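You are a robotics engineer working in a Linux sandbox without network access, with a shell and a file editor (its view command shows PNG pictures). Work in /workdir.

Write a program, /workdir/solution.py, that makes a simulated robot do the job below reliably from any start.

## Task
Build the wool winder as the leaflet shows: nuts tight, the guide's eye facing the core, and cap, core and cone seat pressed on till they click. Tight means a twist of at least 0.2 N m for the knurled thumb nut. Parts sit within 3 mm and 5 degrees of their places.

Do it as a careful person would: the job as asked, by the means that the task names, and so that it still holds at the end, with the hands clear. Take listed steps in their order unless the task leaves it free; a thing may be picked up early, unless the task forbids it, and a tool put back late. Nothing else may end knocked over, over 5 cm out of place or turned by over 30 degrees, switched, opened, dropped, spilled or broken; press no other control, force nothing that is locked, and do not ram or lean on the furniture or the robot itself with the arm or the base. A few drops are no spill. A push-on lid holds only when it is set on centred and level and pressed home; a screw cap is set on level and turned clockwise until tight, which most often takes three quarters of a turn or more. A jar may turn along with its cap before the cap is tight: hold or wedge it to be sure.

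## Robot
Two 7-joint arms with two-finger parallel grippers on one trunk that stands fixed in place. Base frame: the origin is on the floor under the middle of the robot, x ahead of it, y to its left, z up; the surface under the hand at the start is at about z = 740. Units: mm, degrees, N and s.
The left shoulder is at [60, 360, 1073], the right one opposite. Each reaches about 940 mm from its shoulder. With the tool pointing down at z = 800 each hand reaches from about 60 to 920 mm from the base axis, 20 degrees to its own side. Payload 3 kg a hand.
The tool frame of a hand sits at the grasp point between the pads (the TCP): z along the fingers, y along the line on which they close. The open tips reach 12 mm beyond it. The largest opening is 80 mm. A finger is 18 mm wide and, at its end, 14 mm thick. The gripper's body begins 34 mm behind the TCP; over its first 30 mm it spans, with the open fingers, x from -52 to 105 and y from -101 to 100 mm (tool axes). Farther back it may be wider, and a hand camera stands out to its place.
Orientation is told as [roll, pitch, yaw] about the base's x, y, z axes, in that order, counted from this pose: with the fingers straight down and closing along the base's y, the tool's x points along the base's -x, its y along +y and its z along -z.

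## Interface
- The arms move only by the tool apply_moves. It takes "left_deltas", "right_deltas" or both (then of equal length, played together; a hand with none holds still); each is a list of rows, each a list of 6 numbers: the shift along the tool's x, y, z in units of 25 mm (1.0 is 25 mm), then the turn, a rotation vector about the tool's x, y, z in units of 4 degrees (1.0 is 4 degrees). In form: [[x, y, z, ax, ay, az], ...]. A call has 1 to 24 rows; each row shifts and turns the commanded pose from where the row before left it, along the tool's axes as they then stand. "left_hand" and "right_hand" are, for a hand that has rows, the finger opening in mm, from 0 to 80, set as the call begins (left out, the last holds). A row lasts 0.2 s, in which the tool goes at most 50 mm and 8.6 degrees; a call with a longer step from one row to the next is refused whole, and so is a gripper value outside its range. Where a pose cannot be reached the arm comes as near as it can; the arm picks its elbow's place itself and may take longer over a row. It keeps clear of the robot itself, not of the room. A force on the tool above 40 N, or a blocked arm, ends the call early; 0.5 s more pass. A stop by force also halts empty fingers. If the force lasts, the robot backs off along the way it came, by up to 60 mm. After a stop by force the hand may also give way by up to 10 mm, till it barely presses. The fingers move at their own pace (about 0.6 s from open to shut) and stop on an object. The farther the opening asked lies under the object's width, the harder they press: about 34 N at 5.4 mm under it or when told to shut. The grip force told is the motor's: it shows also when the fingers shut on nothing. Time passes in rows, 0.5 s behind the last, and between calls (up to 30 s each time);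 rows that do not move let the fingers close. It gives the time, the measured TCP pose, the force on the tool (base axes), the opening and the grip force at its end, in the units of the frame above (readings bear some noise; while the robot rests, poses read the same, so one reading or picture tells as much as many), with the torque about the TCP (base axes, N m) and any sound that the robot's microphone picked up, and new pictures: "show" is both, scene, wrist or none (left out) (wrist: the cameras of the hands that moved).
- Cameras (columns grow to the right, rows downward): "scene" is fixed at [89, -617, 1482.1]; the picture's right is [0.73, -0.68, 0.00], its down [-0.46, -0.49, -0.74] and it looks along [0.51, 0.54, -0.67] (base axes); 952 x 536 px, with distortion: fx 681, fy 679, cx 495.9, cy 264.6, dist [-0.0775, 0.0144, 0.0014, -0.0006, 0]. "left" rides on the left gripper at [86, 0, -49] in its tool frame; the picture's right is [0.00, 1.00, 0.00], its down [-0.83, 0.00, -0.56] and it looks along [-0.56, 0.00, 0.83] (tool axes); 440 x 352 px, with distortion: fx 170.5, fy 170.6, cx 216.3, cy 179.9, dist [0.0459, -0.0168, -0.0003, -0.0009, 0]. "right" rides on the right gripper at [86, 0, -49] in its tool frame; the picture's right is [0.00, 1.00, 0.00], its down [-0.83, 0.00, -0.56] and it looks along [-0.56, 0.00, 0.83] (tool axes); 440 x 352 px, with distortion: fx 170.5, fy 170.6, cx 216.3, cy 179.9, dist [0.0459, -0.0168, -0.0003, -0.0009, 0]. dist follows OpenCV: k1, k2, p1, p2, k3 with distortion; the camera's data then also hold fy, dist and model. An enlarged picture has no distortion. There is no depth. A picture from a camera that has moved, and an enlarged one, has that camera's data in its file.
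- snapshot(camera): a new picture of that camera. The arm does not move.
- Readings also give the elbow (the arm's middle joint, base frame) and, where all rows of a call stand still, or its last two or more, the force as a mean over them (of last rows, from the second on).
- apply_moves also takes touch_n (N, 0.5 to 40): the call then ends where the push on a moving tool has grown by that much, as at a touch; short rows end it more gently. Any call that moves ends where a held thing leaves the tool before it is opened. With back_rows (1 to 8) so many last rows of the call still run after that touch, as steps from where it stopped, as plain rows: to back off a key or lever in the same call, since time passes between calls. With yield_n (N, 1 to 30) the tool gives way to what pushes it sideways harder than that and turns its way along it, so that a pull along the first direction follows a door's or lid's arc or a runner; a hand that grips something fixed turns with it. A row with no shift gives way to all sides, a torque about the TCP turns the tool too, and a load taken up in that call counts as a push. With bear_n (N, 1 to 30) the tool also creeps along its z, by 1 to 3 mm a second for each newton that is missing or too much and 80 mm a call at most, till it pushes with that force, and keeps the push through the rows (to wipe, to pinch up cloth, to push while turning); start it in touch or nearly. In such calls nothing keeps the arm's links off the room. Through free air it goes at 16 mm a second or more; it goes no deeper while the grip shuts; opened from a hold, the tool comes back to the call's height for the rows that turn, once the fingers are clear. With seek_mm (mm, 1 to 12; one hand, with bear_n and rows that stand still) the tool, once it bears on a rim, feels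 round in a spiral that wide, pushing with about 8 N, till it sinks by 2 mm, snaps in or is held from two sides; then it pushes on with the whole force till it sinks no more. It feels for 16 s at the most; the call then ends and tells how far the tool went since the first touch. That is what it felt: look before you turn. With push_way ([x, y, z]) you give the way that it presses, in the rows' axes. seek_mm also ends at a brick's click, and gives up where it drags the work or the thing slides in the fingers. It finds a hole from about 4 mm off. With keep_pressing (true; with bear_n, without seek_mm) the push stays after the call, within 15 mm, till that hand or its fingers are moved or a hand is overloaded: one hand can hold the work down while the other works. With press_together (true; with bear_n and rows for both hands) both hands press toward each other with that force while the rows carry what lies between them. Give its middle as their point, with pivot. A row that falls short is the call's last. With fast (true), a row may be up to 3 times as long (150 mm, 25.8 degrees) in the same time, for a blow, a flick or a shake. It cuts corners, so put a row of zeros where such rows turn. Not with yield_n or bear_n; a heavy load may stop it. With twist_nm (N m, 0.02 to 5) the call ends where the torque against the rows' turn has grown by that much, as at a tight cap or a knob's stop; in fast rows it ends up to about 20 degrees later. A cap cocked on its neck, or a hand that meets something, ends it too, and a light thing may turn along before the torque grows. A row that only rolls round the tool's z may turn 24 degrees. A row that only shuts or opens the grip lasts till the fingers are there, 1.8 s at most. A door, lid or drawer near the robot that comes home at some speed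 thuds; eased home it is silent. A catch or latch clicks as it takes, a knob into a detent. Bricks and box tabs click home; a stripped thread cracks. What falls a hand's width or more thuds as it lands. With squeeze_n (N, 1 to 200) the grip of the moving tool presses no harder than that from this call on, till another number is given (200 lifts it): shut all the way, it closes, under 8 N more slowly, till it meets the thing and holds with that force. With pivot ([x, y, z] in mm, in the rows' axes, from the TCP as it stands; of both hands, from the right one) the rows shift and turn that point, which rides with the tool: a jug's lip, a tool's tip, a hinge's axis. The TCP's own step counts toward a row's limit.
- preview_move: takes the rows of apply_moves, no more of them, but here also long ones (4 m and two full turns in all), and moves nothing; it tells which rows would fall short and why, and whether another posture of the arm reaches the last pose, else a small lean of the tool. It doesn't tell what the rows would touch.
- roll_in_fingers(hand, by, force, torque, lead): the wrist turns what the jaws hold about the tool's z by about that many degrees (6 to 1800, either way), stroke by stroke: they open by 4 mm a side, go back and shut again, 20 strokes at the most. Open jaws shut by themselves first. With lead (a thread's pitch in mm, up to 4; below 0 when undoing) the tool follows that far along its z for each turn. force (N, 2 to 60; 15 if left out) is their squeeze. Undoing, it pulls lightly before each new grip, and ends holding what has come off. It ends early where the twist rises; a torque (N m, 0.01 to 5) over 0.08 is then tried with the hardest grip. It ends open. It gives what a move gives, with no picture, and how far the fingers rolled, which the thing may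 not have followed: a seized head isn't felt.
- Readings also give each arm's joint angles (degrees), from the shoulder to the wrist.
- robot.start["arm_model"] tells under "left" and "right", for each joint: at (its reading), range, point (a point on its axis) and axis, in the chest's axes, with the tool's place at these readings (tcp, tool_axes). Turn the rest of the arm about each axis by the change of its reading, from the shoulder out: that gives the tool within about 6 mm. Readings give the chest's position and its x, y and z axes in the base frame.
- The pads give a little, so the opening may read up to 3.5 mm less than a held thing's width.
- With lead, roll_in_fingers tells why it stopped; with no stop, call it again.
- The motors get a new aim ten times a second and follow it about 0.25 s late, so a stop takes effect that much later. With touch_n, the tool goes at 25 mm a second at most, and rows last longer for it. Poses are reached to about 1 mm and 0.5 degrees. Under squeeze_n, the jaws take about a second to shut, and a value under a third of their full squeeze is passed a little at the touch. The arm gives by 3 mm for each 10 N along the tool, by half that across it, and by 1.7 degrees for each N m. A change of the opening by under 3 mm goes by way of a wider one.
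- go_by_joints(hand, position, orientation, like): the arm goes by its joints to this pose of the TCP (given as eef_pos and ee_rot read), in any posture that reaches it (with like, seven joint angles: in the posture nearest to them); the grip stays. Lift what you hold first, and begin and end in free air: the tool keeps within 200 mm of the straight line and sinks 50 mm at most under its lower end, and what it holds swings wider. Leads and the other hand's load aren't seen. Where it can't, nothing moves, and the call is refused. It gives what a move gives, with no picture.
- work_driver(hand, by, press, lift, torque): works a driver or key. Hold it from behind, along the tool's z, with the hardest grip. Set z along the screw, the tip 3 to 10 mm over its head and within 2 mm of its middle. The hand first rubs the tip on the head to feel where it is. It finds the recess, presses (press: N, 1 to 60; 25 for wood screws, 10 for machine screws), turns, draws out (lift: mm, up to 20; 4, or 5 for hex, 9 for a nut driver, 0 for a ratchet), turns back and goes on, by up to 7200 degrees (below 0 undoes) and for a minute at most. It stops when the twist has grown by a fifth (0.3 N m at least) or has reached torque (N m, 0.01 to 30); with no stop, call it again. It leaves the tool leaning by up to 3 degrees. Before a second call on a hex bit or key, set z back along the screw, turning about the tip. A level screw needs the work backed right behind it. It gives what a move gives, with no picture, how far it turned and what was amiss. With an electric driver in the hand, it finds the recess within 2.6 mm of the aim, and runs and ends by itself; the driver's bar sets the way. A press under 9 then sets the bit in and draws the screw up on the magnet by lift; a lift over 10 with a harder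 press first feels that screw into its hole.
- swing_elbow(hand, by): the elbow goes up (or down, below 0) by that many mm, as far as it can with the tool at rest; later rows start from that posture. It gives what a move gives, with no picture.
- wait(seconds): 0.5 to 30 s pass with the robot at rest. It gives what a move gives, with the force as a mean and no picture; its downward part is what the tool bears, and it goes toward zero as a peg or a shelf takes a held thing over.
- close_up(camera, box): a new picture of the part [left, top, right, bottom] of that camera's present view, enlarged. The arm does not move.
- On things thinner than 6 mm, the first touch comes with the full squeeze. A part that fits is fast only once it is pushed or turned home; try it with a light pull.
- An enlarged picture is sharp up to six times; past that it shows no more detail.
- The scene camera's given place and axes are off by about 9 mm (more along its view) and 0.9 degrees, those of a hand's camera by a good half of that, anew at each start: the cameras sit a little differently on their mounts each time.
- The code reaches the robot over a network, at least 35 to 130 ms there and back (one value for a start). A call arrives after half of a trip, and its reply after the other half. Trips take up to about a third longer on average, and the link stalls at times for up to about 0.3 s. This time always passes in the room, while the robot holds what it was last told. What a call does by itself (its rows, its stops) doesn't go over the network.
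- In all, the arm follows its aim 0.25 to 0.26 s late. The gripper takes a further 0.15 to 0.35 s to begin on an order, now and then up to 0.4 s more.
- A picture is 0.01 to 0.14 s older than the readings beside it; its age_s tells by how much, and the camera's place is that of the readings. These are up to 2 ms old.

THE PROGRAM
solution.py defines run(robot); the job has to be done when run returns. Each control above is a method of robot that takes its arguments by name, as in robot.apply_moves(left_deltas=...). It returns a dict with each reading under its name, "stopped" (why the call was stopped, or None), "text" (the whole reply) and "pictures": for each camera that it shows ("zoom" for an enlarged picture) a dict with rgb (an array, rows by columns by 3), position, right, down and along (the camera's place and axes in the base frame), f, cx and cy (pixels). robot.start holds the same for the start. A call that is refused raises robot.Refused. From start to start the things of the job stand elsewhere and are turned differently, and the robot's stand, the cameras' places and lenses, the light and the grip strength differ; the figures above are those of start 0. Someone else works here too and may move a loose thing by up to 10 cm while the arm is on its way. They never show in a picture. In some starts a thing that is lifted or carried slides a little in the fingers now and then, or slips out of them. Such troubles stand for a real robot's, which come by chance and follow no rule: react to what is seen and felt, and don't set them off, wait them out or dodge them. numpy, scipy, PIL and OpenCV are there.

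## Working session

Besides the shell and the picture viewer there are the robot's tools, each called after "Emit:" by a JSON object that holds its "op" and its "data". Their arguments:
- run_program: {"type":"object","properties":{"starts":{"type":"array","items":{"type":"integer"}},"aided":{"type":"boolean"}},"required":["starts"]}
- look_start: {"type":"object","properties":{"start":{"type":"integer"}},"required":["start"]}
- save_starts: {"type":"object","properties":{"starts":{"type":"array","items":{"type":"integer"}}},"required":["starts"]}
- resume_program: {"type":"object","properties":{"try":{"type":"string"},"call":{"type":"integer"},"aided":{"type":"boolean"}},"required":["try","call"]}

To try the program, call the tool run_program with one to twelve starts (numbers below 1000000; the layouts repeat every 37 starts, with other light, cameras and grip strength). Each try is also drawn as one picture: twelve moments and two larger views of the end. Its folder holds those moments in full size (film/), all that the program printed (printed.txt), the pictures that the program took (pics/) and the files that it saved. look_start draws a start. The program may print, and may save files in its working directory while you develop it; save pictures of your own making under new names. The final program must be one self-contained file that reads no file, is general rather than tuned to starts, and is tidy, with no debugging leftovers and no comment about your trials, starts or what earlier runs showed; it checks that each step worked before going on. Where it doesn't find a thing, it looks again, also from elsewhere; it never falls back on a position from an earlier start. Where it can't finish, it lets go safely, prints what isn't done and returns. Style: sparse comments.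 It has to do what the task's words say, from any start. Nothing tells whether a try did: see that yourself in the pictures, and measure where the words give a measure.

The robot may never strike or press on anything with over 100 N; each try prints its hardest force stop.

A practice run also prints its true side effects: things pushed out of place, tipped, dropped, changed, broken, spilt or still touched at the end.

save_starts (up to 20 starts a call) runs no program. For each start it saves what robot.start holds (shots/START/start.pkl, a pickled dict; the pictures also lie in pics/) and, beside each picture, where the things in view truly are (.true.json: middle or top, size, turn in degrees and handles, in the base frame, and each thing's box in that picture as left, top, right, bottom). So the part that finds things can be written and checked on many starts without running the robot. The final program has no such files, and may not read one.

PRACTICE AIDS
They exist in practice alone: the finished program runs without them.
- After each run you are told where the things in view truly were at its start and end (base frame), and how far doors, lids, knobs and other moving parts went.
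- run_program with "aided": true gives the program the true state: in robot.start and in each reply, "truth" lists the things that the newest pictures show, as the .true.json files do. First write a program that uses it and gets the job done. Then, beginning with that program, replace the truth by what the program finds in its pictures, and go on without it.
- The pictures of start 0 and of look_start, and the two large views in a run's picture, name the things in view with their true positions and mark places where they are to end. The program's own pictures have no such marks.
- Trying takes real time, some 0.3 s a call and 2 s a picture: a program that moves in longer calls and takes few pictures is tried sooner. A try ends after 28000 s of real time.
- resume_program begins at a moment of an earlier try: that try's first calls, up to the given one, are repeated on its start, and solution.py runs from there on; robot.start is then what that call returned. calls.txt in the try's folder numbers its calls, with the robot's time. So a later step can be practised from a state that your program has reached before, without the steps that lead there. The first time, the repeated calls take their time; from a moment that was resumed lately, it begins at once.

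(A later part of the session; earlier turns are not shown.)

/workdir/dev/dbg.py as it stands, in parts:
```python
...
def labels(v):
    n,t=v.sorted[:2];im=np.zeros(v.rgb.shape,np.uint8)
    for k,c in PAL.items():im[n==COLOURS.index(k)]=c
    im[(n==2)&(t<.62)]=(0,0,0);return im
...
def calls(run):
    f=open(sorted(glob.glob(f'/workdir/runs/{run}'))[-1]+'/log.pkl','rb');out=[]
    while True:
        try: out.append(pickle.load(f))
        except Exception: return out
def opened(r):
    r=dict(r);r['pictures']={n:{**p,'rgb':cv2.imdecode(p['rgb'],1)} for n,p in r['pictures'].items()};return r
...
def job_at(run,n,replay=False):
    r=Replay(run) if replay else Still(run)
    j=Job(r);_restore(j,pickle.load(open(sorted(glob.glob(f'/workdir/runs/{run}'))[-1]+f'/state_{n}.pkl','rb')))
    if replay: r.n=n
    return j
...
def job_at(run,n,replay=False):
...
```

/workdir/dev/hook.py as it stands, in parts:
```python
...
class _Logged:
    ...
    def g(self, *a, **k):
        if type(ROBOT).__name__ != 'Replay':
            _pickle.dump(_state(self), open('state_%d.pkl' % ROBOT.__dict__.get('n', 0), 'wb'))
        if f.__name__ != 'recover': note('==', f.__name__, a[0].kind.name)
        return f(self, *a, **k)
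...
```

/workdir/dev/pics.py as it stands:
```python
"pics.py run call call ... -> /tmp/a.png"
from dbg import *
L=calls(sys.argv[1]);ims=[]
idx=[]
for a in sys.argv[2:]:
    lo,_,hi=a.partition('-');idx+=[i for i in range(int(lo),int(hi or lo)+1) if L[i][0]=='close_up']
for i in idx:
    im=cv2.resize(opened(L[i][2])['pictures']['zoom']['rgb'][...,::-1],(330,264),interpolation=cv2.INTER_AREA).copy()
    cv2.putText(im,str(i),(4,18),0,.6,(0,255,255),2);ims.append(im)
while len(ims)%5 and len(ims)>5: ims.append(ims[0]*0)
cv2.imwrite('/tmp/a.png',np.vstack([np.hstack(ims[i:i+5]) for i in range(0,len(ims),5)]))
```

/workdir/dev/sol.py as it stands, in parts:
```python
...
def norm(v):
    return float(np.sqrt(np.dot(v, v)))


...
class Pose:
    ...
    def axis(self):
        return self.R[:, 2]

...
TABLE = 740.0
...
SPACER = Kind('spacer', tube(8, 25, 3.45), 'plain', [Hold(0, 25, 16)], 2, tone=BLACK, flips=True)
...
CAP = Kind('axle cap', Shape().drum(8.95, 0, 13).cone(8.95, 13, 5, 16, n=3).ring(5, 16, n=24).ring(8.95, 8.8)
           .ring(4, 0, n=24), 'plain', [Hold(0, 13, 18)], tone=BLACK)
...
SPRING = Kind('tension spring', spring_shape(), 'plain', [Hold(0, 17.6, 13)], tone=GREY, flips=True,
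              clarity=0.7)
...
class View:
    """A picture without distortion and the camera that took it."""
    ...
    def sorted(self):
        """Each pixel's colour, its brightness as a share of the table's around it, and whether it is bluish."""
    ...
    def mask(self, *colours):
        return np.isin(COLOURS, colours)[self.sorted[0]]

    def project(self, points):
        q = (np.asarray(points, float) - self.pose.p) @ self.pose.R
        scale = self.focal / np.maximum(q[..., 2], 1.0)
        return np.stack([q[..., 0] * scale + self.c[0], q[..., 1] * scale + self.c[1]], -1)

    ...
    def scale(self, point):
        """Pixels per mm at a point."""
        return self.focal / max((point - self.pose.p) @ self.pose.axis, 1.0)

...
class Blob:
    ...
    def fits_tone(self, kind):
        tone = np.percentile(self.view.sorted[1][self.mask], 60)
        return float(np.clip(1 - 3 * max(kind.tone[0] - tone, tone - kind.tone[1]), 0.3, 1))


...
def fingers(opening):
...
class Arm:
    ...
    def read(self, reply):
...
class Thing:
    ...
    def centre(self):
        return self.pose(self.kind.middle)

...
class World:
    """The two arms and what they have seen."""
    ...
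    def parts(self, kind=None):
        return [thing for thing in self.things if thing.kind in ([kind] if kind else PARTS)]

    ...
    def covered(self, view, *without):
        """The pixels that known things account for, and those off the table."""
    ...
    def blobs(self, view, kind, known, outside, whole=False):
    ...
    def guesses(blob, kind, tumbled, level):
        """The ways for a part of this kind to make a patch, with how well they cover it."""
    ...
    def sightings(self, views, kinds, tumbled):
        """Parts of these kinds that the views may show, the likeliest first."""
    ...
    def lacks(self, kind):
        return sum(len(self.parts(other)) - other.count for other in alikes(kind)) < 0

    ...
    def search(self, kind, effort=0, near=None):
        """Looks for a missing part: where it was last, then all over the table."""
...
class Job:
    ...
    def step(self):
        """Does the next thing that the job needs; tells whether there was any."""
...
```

View /tmp/a.png

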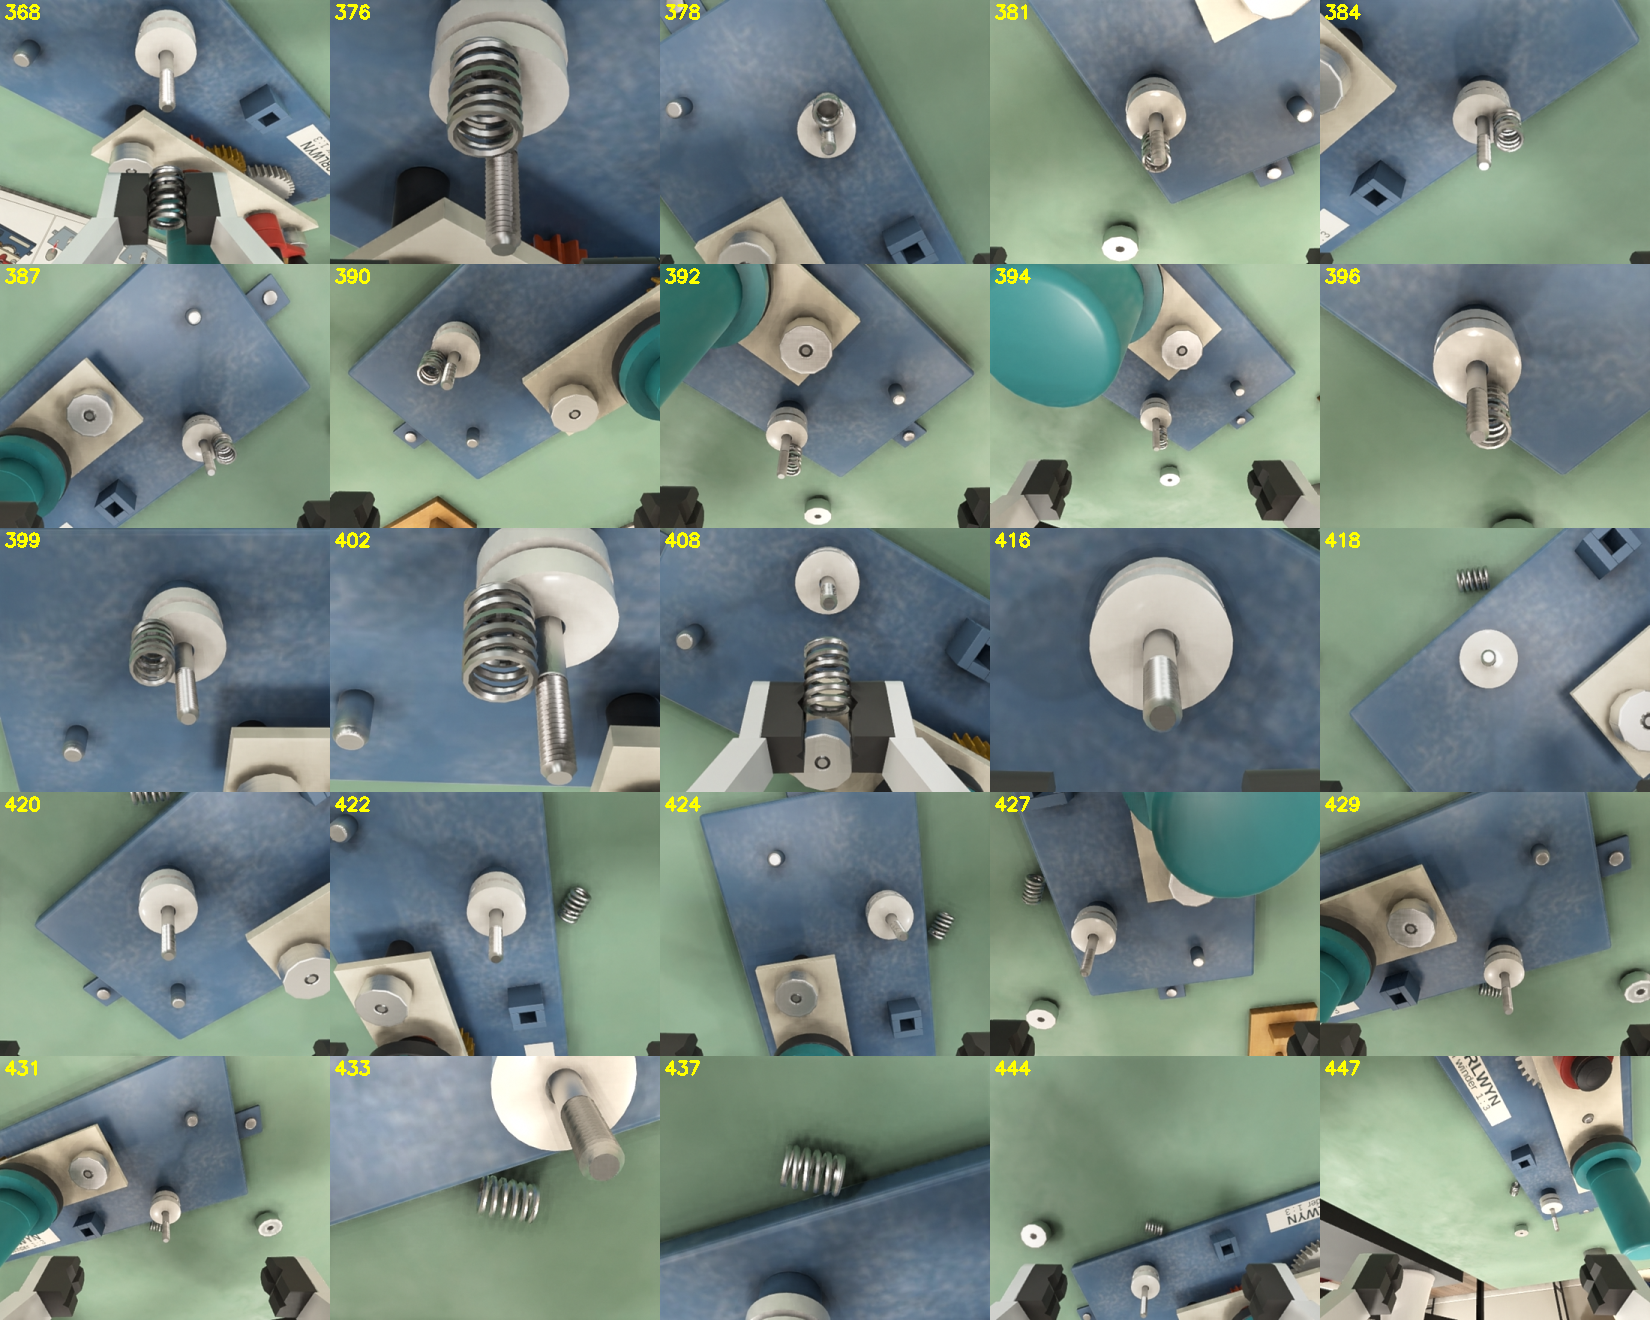

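```bash
cd /workdir/dev && export OMP_NUM_THREADS=1 OPENBLAS_NUM_THREADS=1; cat > jumps.py <<'EOF'
import glob,re,sys,numpy as np
tot={}
for f in sorted(glob.glob('/workdir/runs/0[23][0-9]_*/notes.txt')):
    if int(f.split('/')[3][:3])<25: continue
    L=open(f).read().split('\n');kind=None
    for i,l in enumerate(L):
        m=re.search(r'grasp (left|right) (.*) tcp',l)
        if m: kind=m.group(2)
        m=re.search(r'load \(([^)]*)\) \[([^\]]*)\] \[([^\]]*)\]',l)
        if m:
            fits=[float(x) for x in m.group(1).split()];d=np.array(m.group(2).split(),float);r=np.array(m.group(3).split(),float)
            tot.setdefault(kind,[0,0])[0]+=1
            if np.linalg.norm(d)>3:
                tot[kind][1]+=1
                if kind in sys.argv[1:]:
                    nxt=[re.sub(r'\s+',' ',re.sub(r'force \[[^\]]*\]|clock.*|^\[[^\]]*\]','',x))[:44] for x in L[i+1:i+9] if re.search('lowered|sought|set down|TROUBLE',x)][:3]
                    print(f.split('/')[3],l.split()[0],kind[-6:],fits,d.round(1),round(r[1]),'|'.join(nxt))
print(tot)
EOF
python jumps.py "tension spring" spacer "axle cap"; python - <<'EOF'
from dbg import *
L=calls('036_start32')
for n in list(range(438,443))+list(range(553,558))+list(range(841,846)):
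    name,k,r=L[n]
    if name=='apply_moves': print(n,{a:b for a,b in k.items() if 'deltas' not in a},r['right_eef_pos'],r['right_ee_rot'],r['right_contact_force'],(r['stopped'] or '')[:60])
EOF
```

```text
026_start46 [156 spacer [0.09, 0.79] [2.8 0.1 1. ] 0  set down spacer 0.69 [440.16 160.79 753.19]| TROUBLE Blocked('the right arm did not get 
027_start48 [929 spring [0.35, 0.36] [-2.3 -0.1  3.2] -20  lowered 33.55 off [-0.52 1.58]| sought 13.53 off [-1.86 0.56] | lowered 13.03 off [-1.96 0.66]
027_start74 [562 spring [0.52, 0.65] [-7.6 -0.1  4.3] 1  set down tension spring -4.11 [ 400.3 -120.
028_start126 [414 spring [0.25, 0.33] [-3.2  0.3  0.9] -12  set down tension spring [ 422.07 -216.98 75
030_start155 [411 spring [0.39, 0.4] [-3.3  0.3  0.9] -8  lowered 32.39 off [0.11 0.97]| sought -0.9 off [1.9 1. ] 
036_start32 [368 spring [0.38, 0.41] [-8.2 -0.2  3.7] -1  lowered 30.42 off [-0.34 -0.31]| sought 10.79 off [-1.22 -3. ] | lowered -1.41 off [-1.92 -4.4 ]
036_start70 [437 spring [0.38, 0.42] [-4.4  0.4  2.8] -4  lowered 30.86 off [ 0. -0.8]| sought -3.12 off [-0.62 2.07] 
{'white gear': [85, 2], 'yellow gear': [94, 7], 'orange gear': [81, 2], 'spacer': [181, 1], 'gear cover': [87, 3], 'thumb nut': [279, 3], 'crank': [142, 5], 'platter': [98, 1], 'axle cap': [88, 0], 'core': [80, 3], 'tension disc': [165, 2], 'tension spring': [82, 6], 'cone seat': [72, 1], 'yarn guide': [99, 5]}
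438 {'right_hand': 0.0} [511.1, -106.6, 813.9] [0.0, -0.2, -14.9] [-0.2, 0.1, 0.3] 
439 {} [511.7, -106.5, 779.8] [0.0, -0.2, -14.9] [-0.3, 0.7, 0.2] 
440 {'touch_n': 4} [511.4, -107.4, 769.8] [0.0, -0.3, -14.9] [0.2, -0.4, -0.3] stopped in row 6 (right hand): the force on the tool changed
441 {'bear_n': 6} [471.1, -90.6, 752.2] [0.0, -0.3, -14.9] [2.4, -4.0, 7.7] 
442 {} [468.6, -87.9, 792.9] [0.0, -0.2, -14.9] [0.7, -0.4, -0.4] 
553 {'right_hand': 0.0} [512.7, -105.6, 813.9] [-0.1, 0.0, -15.0] [-0.5, 0.1, -0.3] 
554 {} [510.5, -105.7, 779.0] [-0.1, 0.0, -15.0] [-0.8, 0.7, 0.2] 
555 {'touch_n': 4} [511.5, -106.9, 769.9] [-0.1, -0.1, -15.0] [-0.7, 0.2, 0.9] stopped in row 7 (right hand): the force on the tool changed
556 {'bear_n': 6} [479.2, -75.3, 752.3] [-0.1, -0.1, -15.0] [0.4, -2.0, 2.7] 
557 {} [478.4, -76.4, 796.2] [-0.1, 0.0, -15.0] [1.3, 0.3, 0.4] 
841 {'right_hand': 0.0} [509.4, -106.2, 808.5] [0.3, 0.2, -0.3] [0.2, -0.3, 0.0] 
842 {} [510.2, -106.9, 774.7] [0.2, 0.3, -0.3] [0.3, -0.3, 0.4] 
843 {'touch_n': 4} [510.7, -106.4, 765.4] [0.3, 0.2, -0.3] [0.7, 0.1, 0.7] stopped in row 7 (right hand): the force on the tool changed
844 {'bear_n': 6} [477.9, -74.8, 757.4] [0.3, 0.2, -0.3] [-0.3, 1.1, -0.6] 
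845 {} [477.7, -75.8, 802.9] [0.3, 0.3, -0.3] [0.5, -0.2, -0.3] 
```

```bash
cd /workdir/dev && export OMP_NUM_THREADS=1 OPENBLAS_NUM_THREADS=1; cat > t9.py <<'EOF'
from dbg import *
import sol
j=job_at('036_start32',442,True);w=j.world
_s=sol.World.sightings
def s(self,views,kinds,tumbled):
    out=_s(self,views,kinds,tumbled)
    print('views',len(views),[(t.kind.name[-6:],t.centre.round(0).tolist(),round(t.scores[t.kind],2),round(float(t.pose.axis[2]),1)) for t in out[:5]]);return out
sol.World.sightings=s
j.robot.stop=478
print([ (t.kind.name,t.centre.round(0).tolist()) for t in w.parts() if not t.seat], j.lost and j.lost.centre, w.lacks(SPRING))
try:
    j.step();j.step()
except End: pass
print(w.table)
EOF
python t9.py 2>&1 | cut -c1-420; python pics.py 036_start32 444-478 874-886
```

```text
[('yarn guide', [694.0, -414.0, 806.0]), ('thumb nut', [476.0, -231.0, 748.0]), ('cone seat', [583.0, -437.0, 758.0])] None True
search tension spring 0
views 8 [('le cap', [600.0, -30.0, 760.0], np.float64(0.48), 1.0), ('le cap', [597.0, -30.0, 760.0], np.float64(0.52), -1.0), ('spacer', [598.0, -23.0, 760.0], np.float64(0.51), 0.0), ('le cap', [587.0, -34.0, 778.0], np.float64(0.43), 1.0), ('spacer', [584.0, -28.0, 778.0], np.float64(0.48), -0.0)]
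study [] None None
search tension spring 1
[[1041.5  257.5]
 [1038.   516.5]
 [1034.5  523.5]
 [1031.   527. ]
 [ 985.5  558.5]
 [ 334.5  558.5]
 [ 331.   555. ]
 [ 327.5  548. ]
 [ 226.     9. ]
 [ 222.5  -68. ]
 [ 219.  -309.5]
 [ 219.  -509. ]
 [ 226.  -624.5]
 [ 229.5 -631.5]
 [ 233.  -635. ]
 [ 247.  -638.5]
 [ 275.  -642. ]
 [1024.  -642. ]
 [1027.5 -638.5]
 [1031.  -631.5]
 [1041.5  229.5]]
```

View /tmp/a.png

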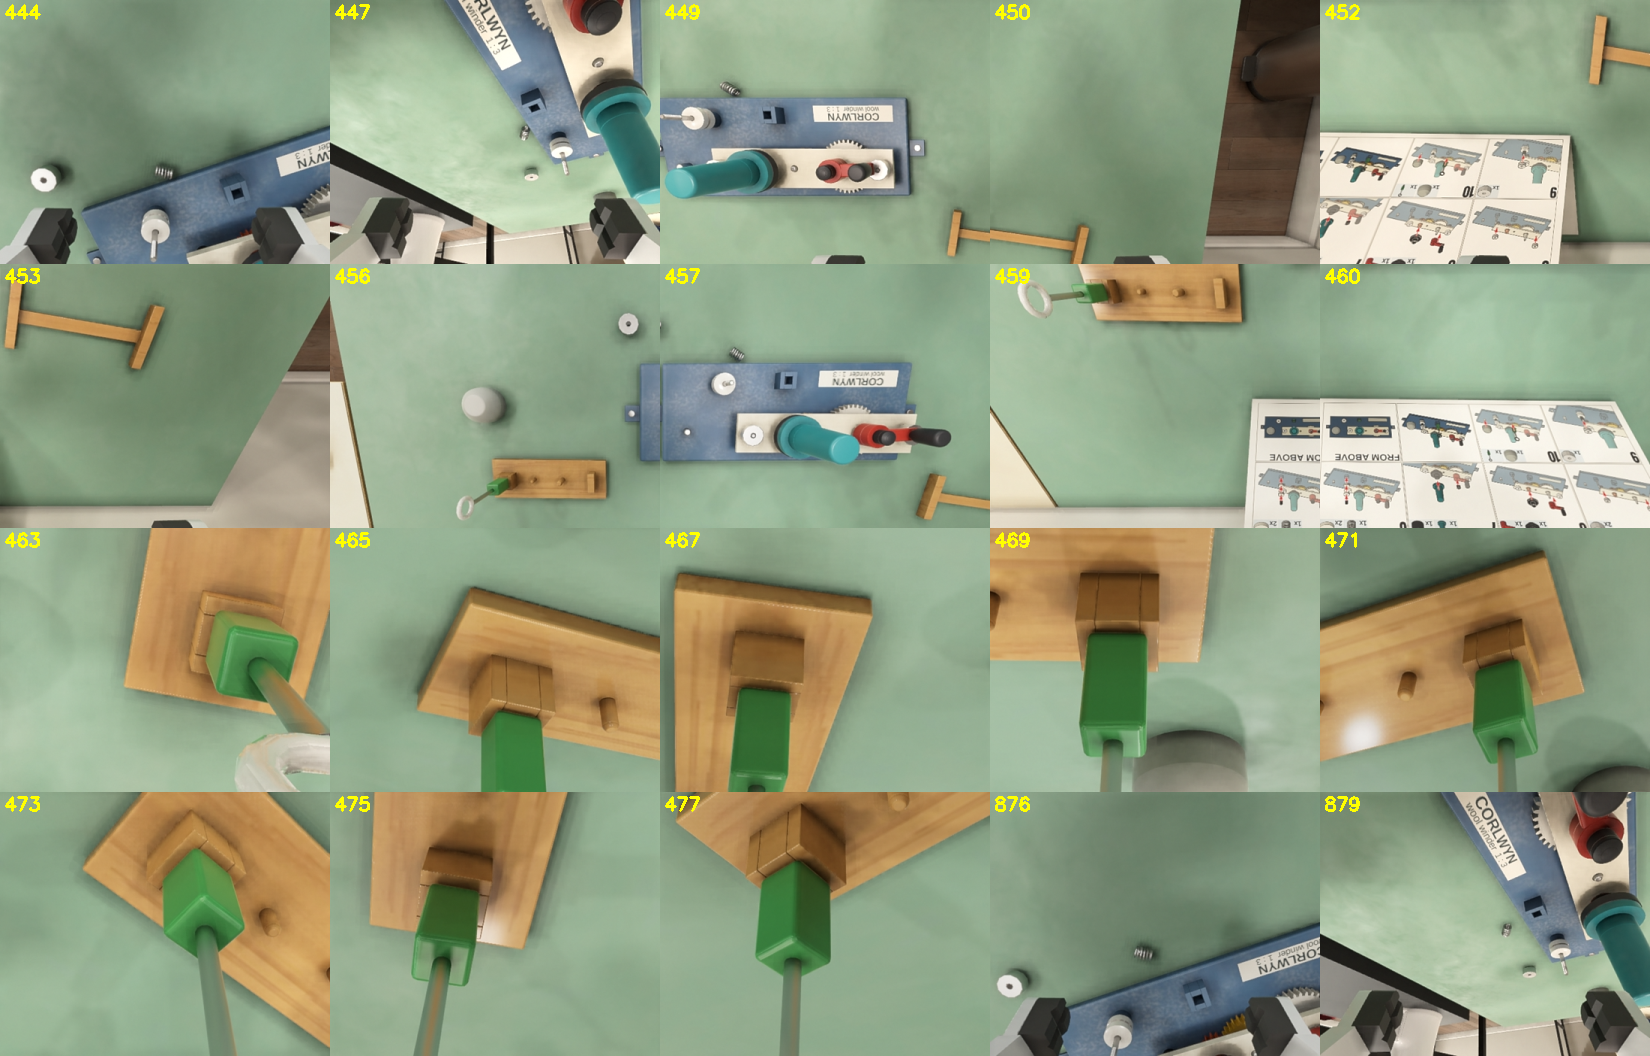

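```bash
cd /workdir/dev && export OMP_NUM_THREADS=1 OPENBLAS_NUM_THREADS=1; cat > t9.py <<'EOF'
from dbg import *
import sol
j=job_at('036_start32',442);w=j.world;L=calls('036_start32')
def view(n):
    name,k,r=L[n];arm=w.arms[k['camera']=='right']
    m=n
    while L[m][0] not in('apply_moves','go_by_joints'):m-=1
    arm.read(L[m][2])
    return View(opened(r)['pictures']['zoom'],arm.camera,(fingers(round(arm.width)),arm.pose))
ims=[]
for n,c in ((444,(516,-111,747)),(447,(516,-111,747)),(449,(516,-111,747)),(457,(516,-111,747)),(876,(494,-85,747)),(879,(494,-85,747))):
    v=view(n);c=np.array(c,float)
    known,outside=w.covered(v)
    bl=[(b.mask.sum()/v.scale(c)**2,b) for b in w.blobs(v,SPRING,known,outside) if norm(b.centre-v.project(c))/v.scale(c)<15]
    S=[t for t in w.sightings([v],[SPRING,SPACER,CAP],True) if norm(t.centre-c)<20]
    print(n,'scale %.1f'%v.scale(c),[(round(a),round(b.fits_tone(SPRING),2),[round(g[0],2) for g in w.guesses(b,SPRING,True,TABLE)]) for a,b in bl],[(t.kind.name[-6:],round(float(t.scores[t.kind]),2),round(float(t.pose.axis[2]),1)) for t in S[:4]])
    x,y=v.project(c).astype(int);h=int(22*v.scale(c))
    def crop(im): return cv2.resize(cv2.copyMakeBorder(im,h,h,h,h,0)[y:y+2*h,x:x+2*h],(220,220),interpolation=cv2.INTER_NEAREST)
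    lab=labels(v);lab[known]=lab[known]//2+np.uint8([60,0,60])
    ims.append(np.vstack([crop(v.rgb[...,::-1].copy()),crop(lab)]))
cv2.imwrite('/tmp/a.png',np.hstack(ims))
EOF
python t9.py 2>&1 | cut -c1-420
```

```text
444 scale 1.2 [(145, 1.0, [np.float64(0.55)])] []
447 scale 0.9 [(163, 1.0, [np.float64(0.53), np.float64(0.59)])] [('spring', 0.71, 0.0), ('spring', 0.54, -0.0), ('spring', 0.43, 1.0)]
449 scale 1.0 [(222, 1.0, [np.float64(0.56), np.float64(0.55)])] [('spring', 0.63, -0.0), ('spring', 0.56, 1.0)]
457 scale 0.9 [(131, 1.0, [np.float64(0.41), np.float64(0.46)])] [('spring', 0.37, 1.0)]
876 scale 1.2 [(120, 1.0, [np.float64(0.36), np.float64(0.46)])] [('spring', 0.49, 0.0), ('spring', 0.43, 1.0)]
879 scale 0.9 [(147, 1.0, [np.float64(0.48), np.float64(0.53)])] [('spring', 0.68, -0.0), ('spring', 0.46, 1.0)]
```

View /tmp/a.png

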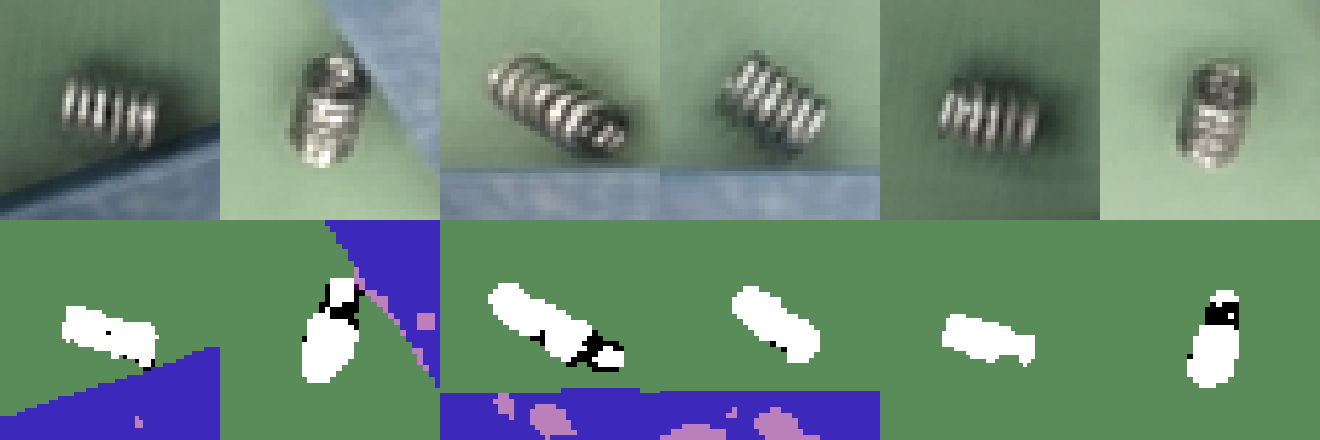

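```bash
cd /workdir; ls; ls dev; wc -l dev/m_*.py; ls -d tries/* 2>/dev/null | tail -30
```

```text
__pycache__
dev
pics
runs
shots
solution.py
start0
__pycache__
ba.py
bak025
bak026
bak027
bak029
bak034
build.py
c1.py
c2.py
c3.py
casts.py
cv51.py
d83.py
dbg.py
depths.py
drops.py
e1.py
e2.py
e3.py
e4.py
e5.py
ed.py
ends.py
ends2.py
exp0.py
exp1.py
exp2.py
exp3.py
exp4.py
exp5.py
exp6.py
exp7.py
far.py
final.py
final_035.py
final_sol.py
fit_base.py
fit_parts.py
fk.py
g1.py
g2.py
g3.py
g4.py
geo.py
geo_old.py
guides.pkl
heard.py
heard2.py
heard3.py
hexcases.pkl
hook.py
joint.pkl
joint.py
joint2.pkl
jumps.py
leant.py
lib0.py
lo.py
lo2.py
loads_022_start10.pkl
loads_022_start13.pkl
loads_022_start15.pkl
loads_022_start16.pkl
loads_022_start17.pkl
loads_022_start18.pkl
loads_022_start19.pkl
loads_022_start38.pkl
loads_022_start6.pkl
loads_022_start7.pkl
m_arm.py
m_geo.py
m_job.py
m_models.py
m_vision.py
m_world.py
mkguide.py
mkstudy.py
mont.py
old22
old23
ov.py
pics.py
prep.py
rep.py
resume.py
screws.py
seq.py
show.py
slides.py
sol.py
srch.py
st_old.txt
stops.py
studies.pkl
t.py
t1.py
t2.py
t3.py
t4.py
t5.py
t6.py
t7.py
t8.py
t9.py
t_survey.py
tbal.py
tcap.py
tcomb.py
tdrop.py
tg2.py
tgear.py
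tguide.py
thex.py
thex2.py
tmeet.py
tplan.py
tr.sh
tstudy.py
tumble.py
vs.py
wristlog.py
   239 dev/m_arm.py
   241 dev/m_geo.py
   792 dev/m_job.py
   202 dev/m_models.py
   287 dev/m_vision.py
   676 dev/m_world.py
  2437 total
```

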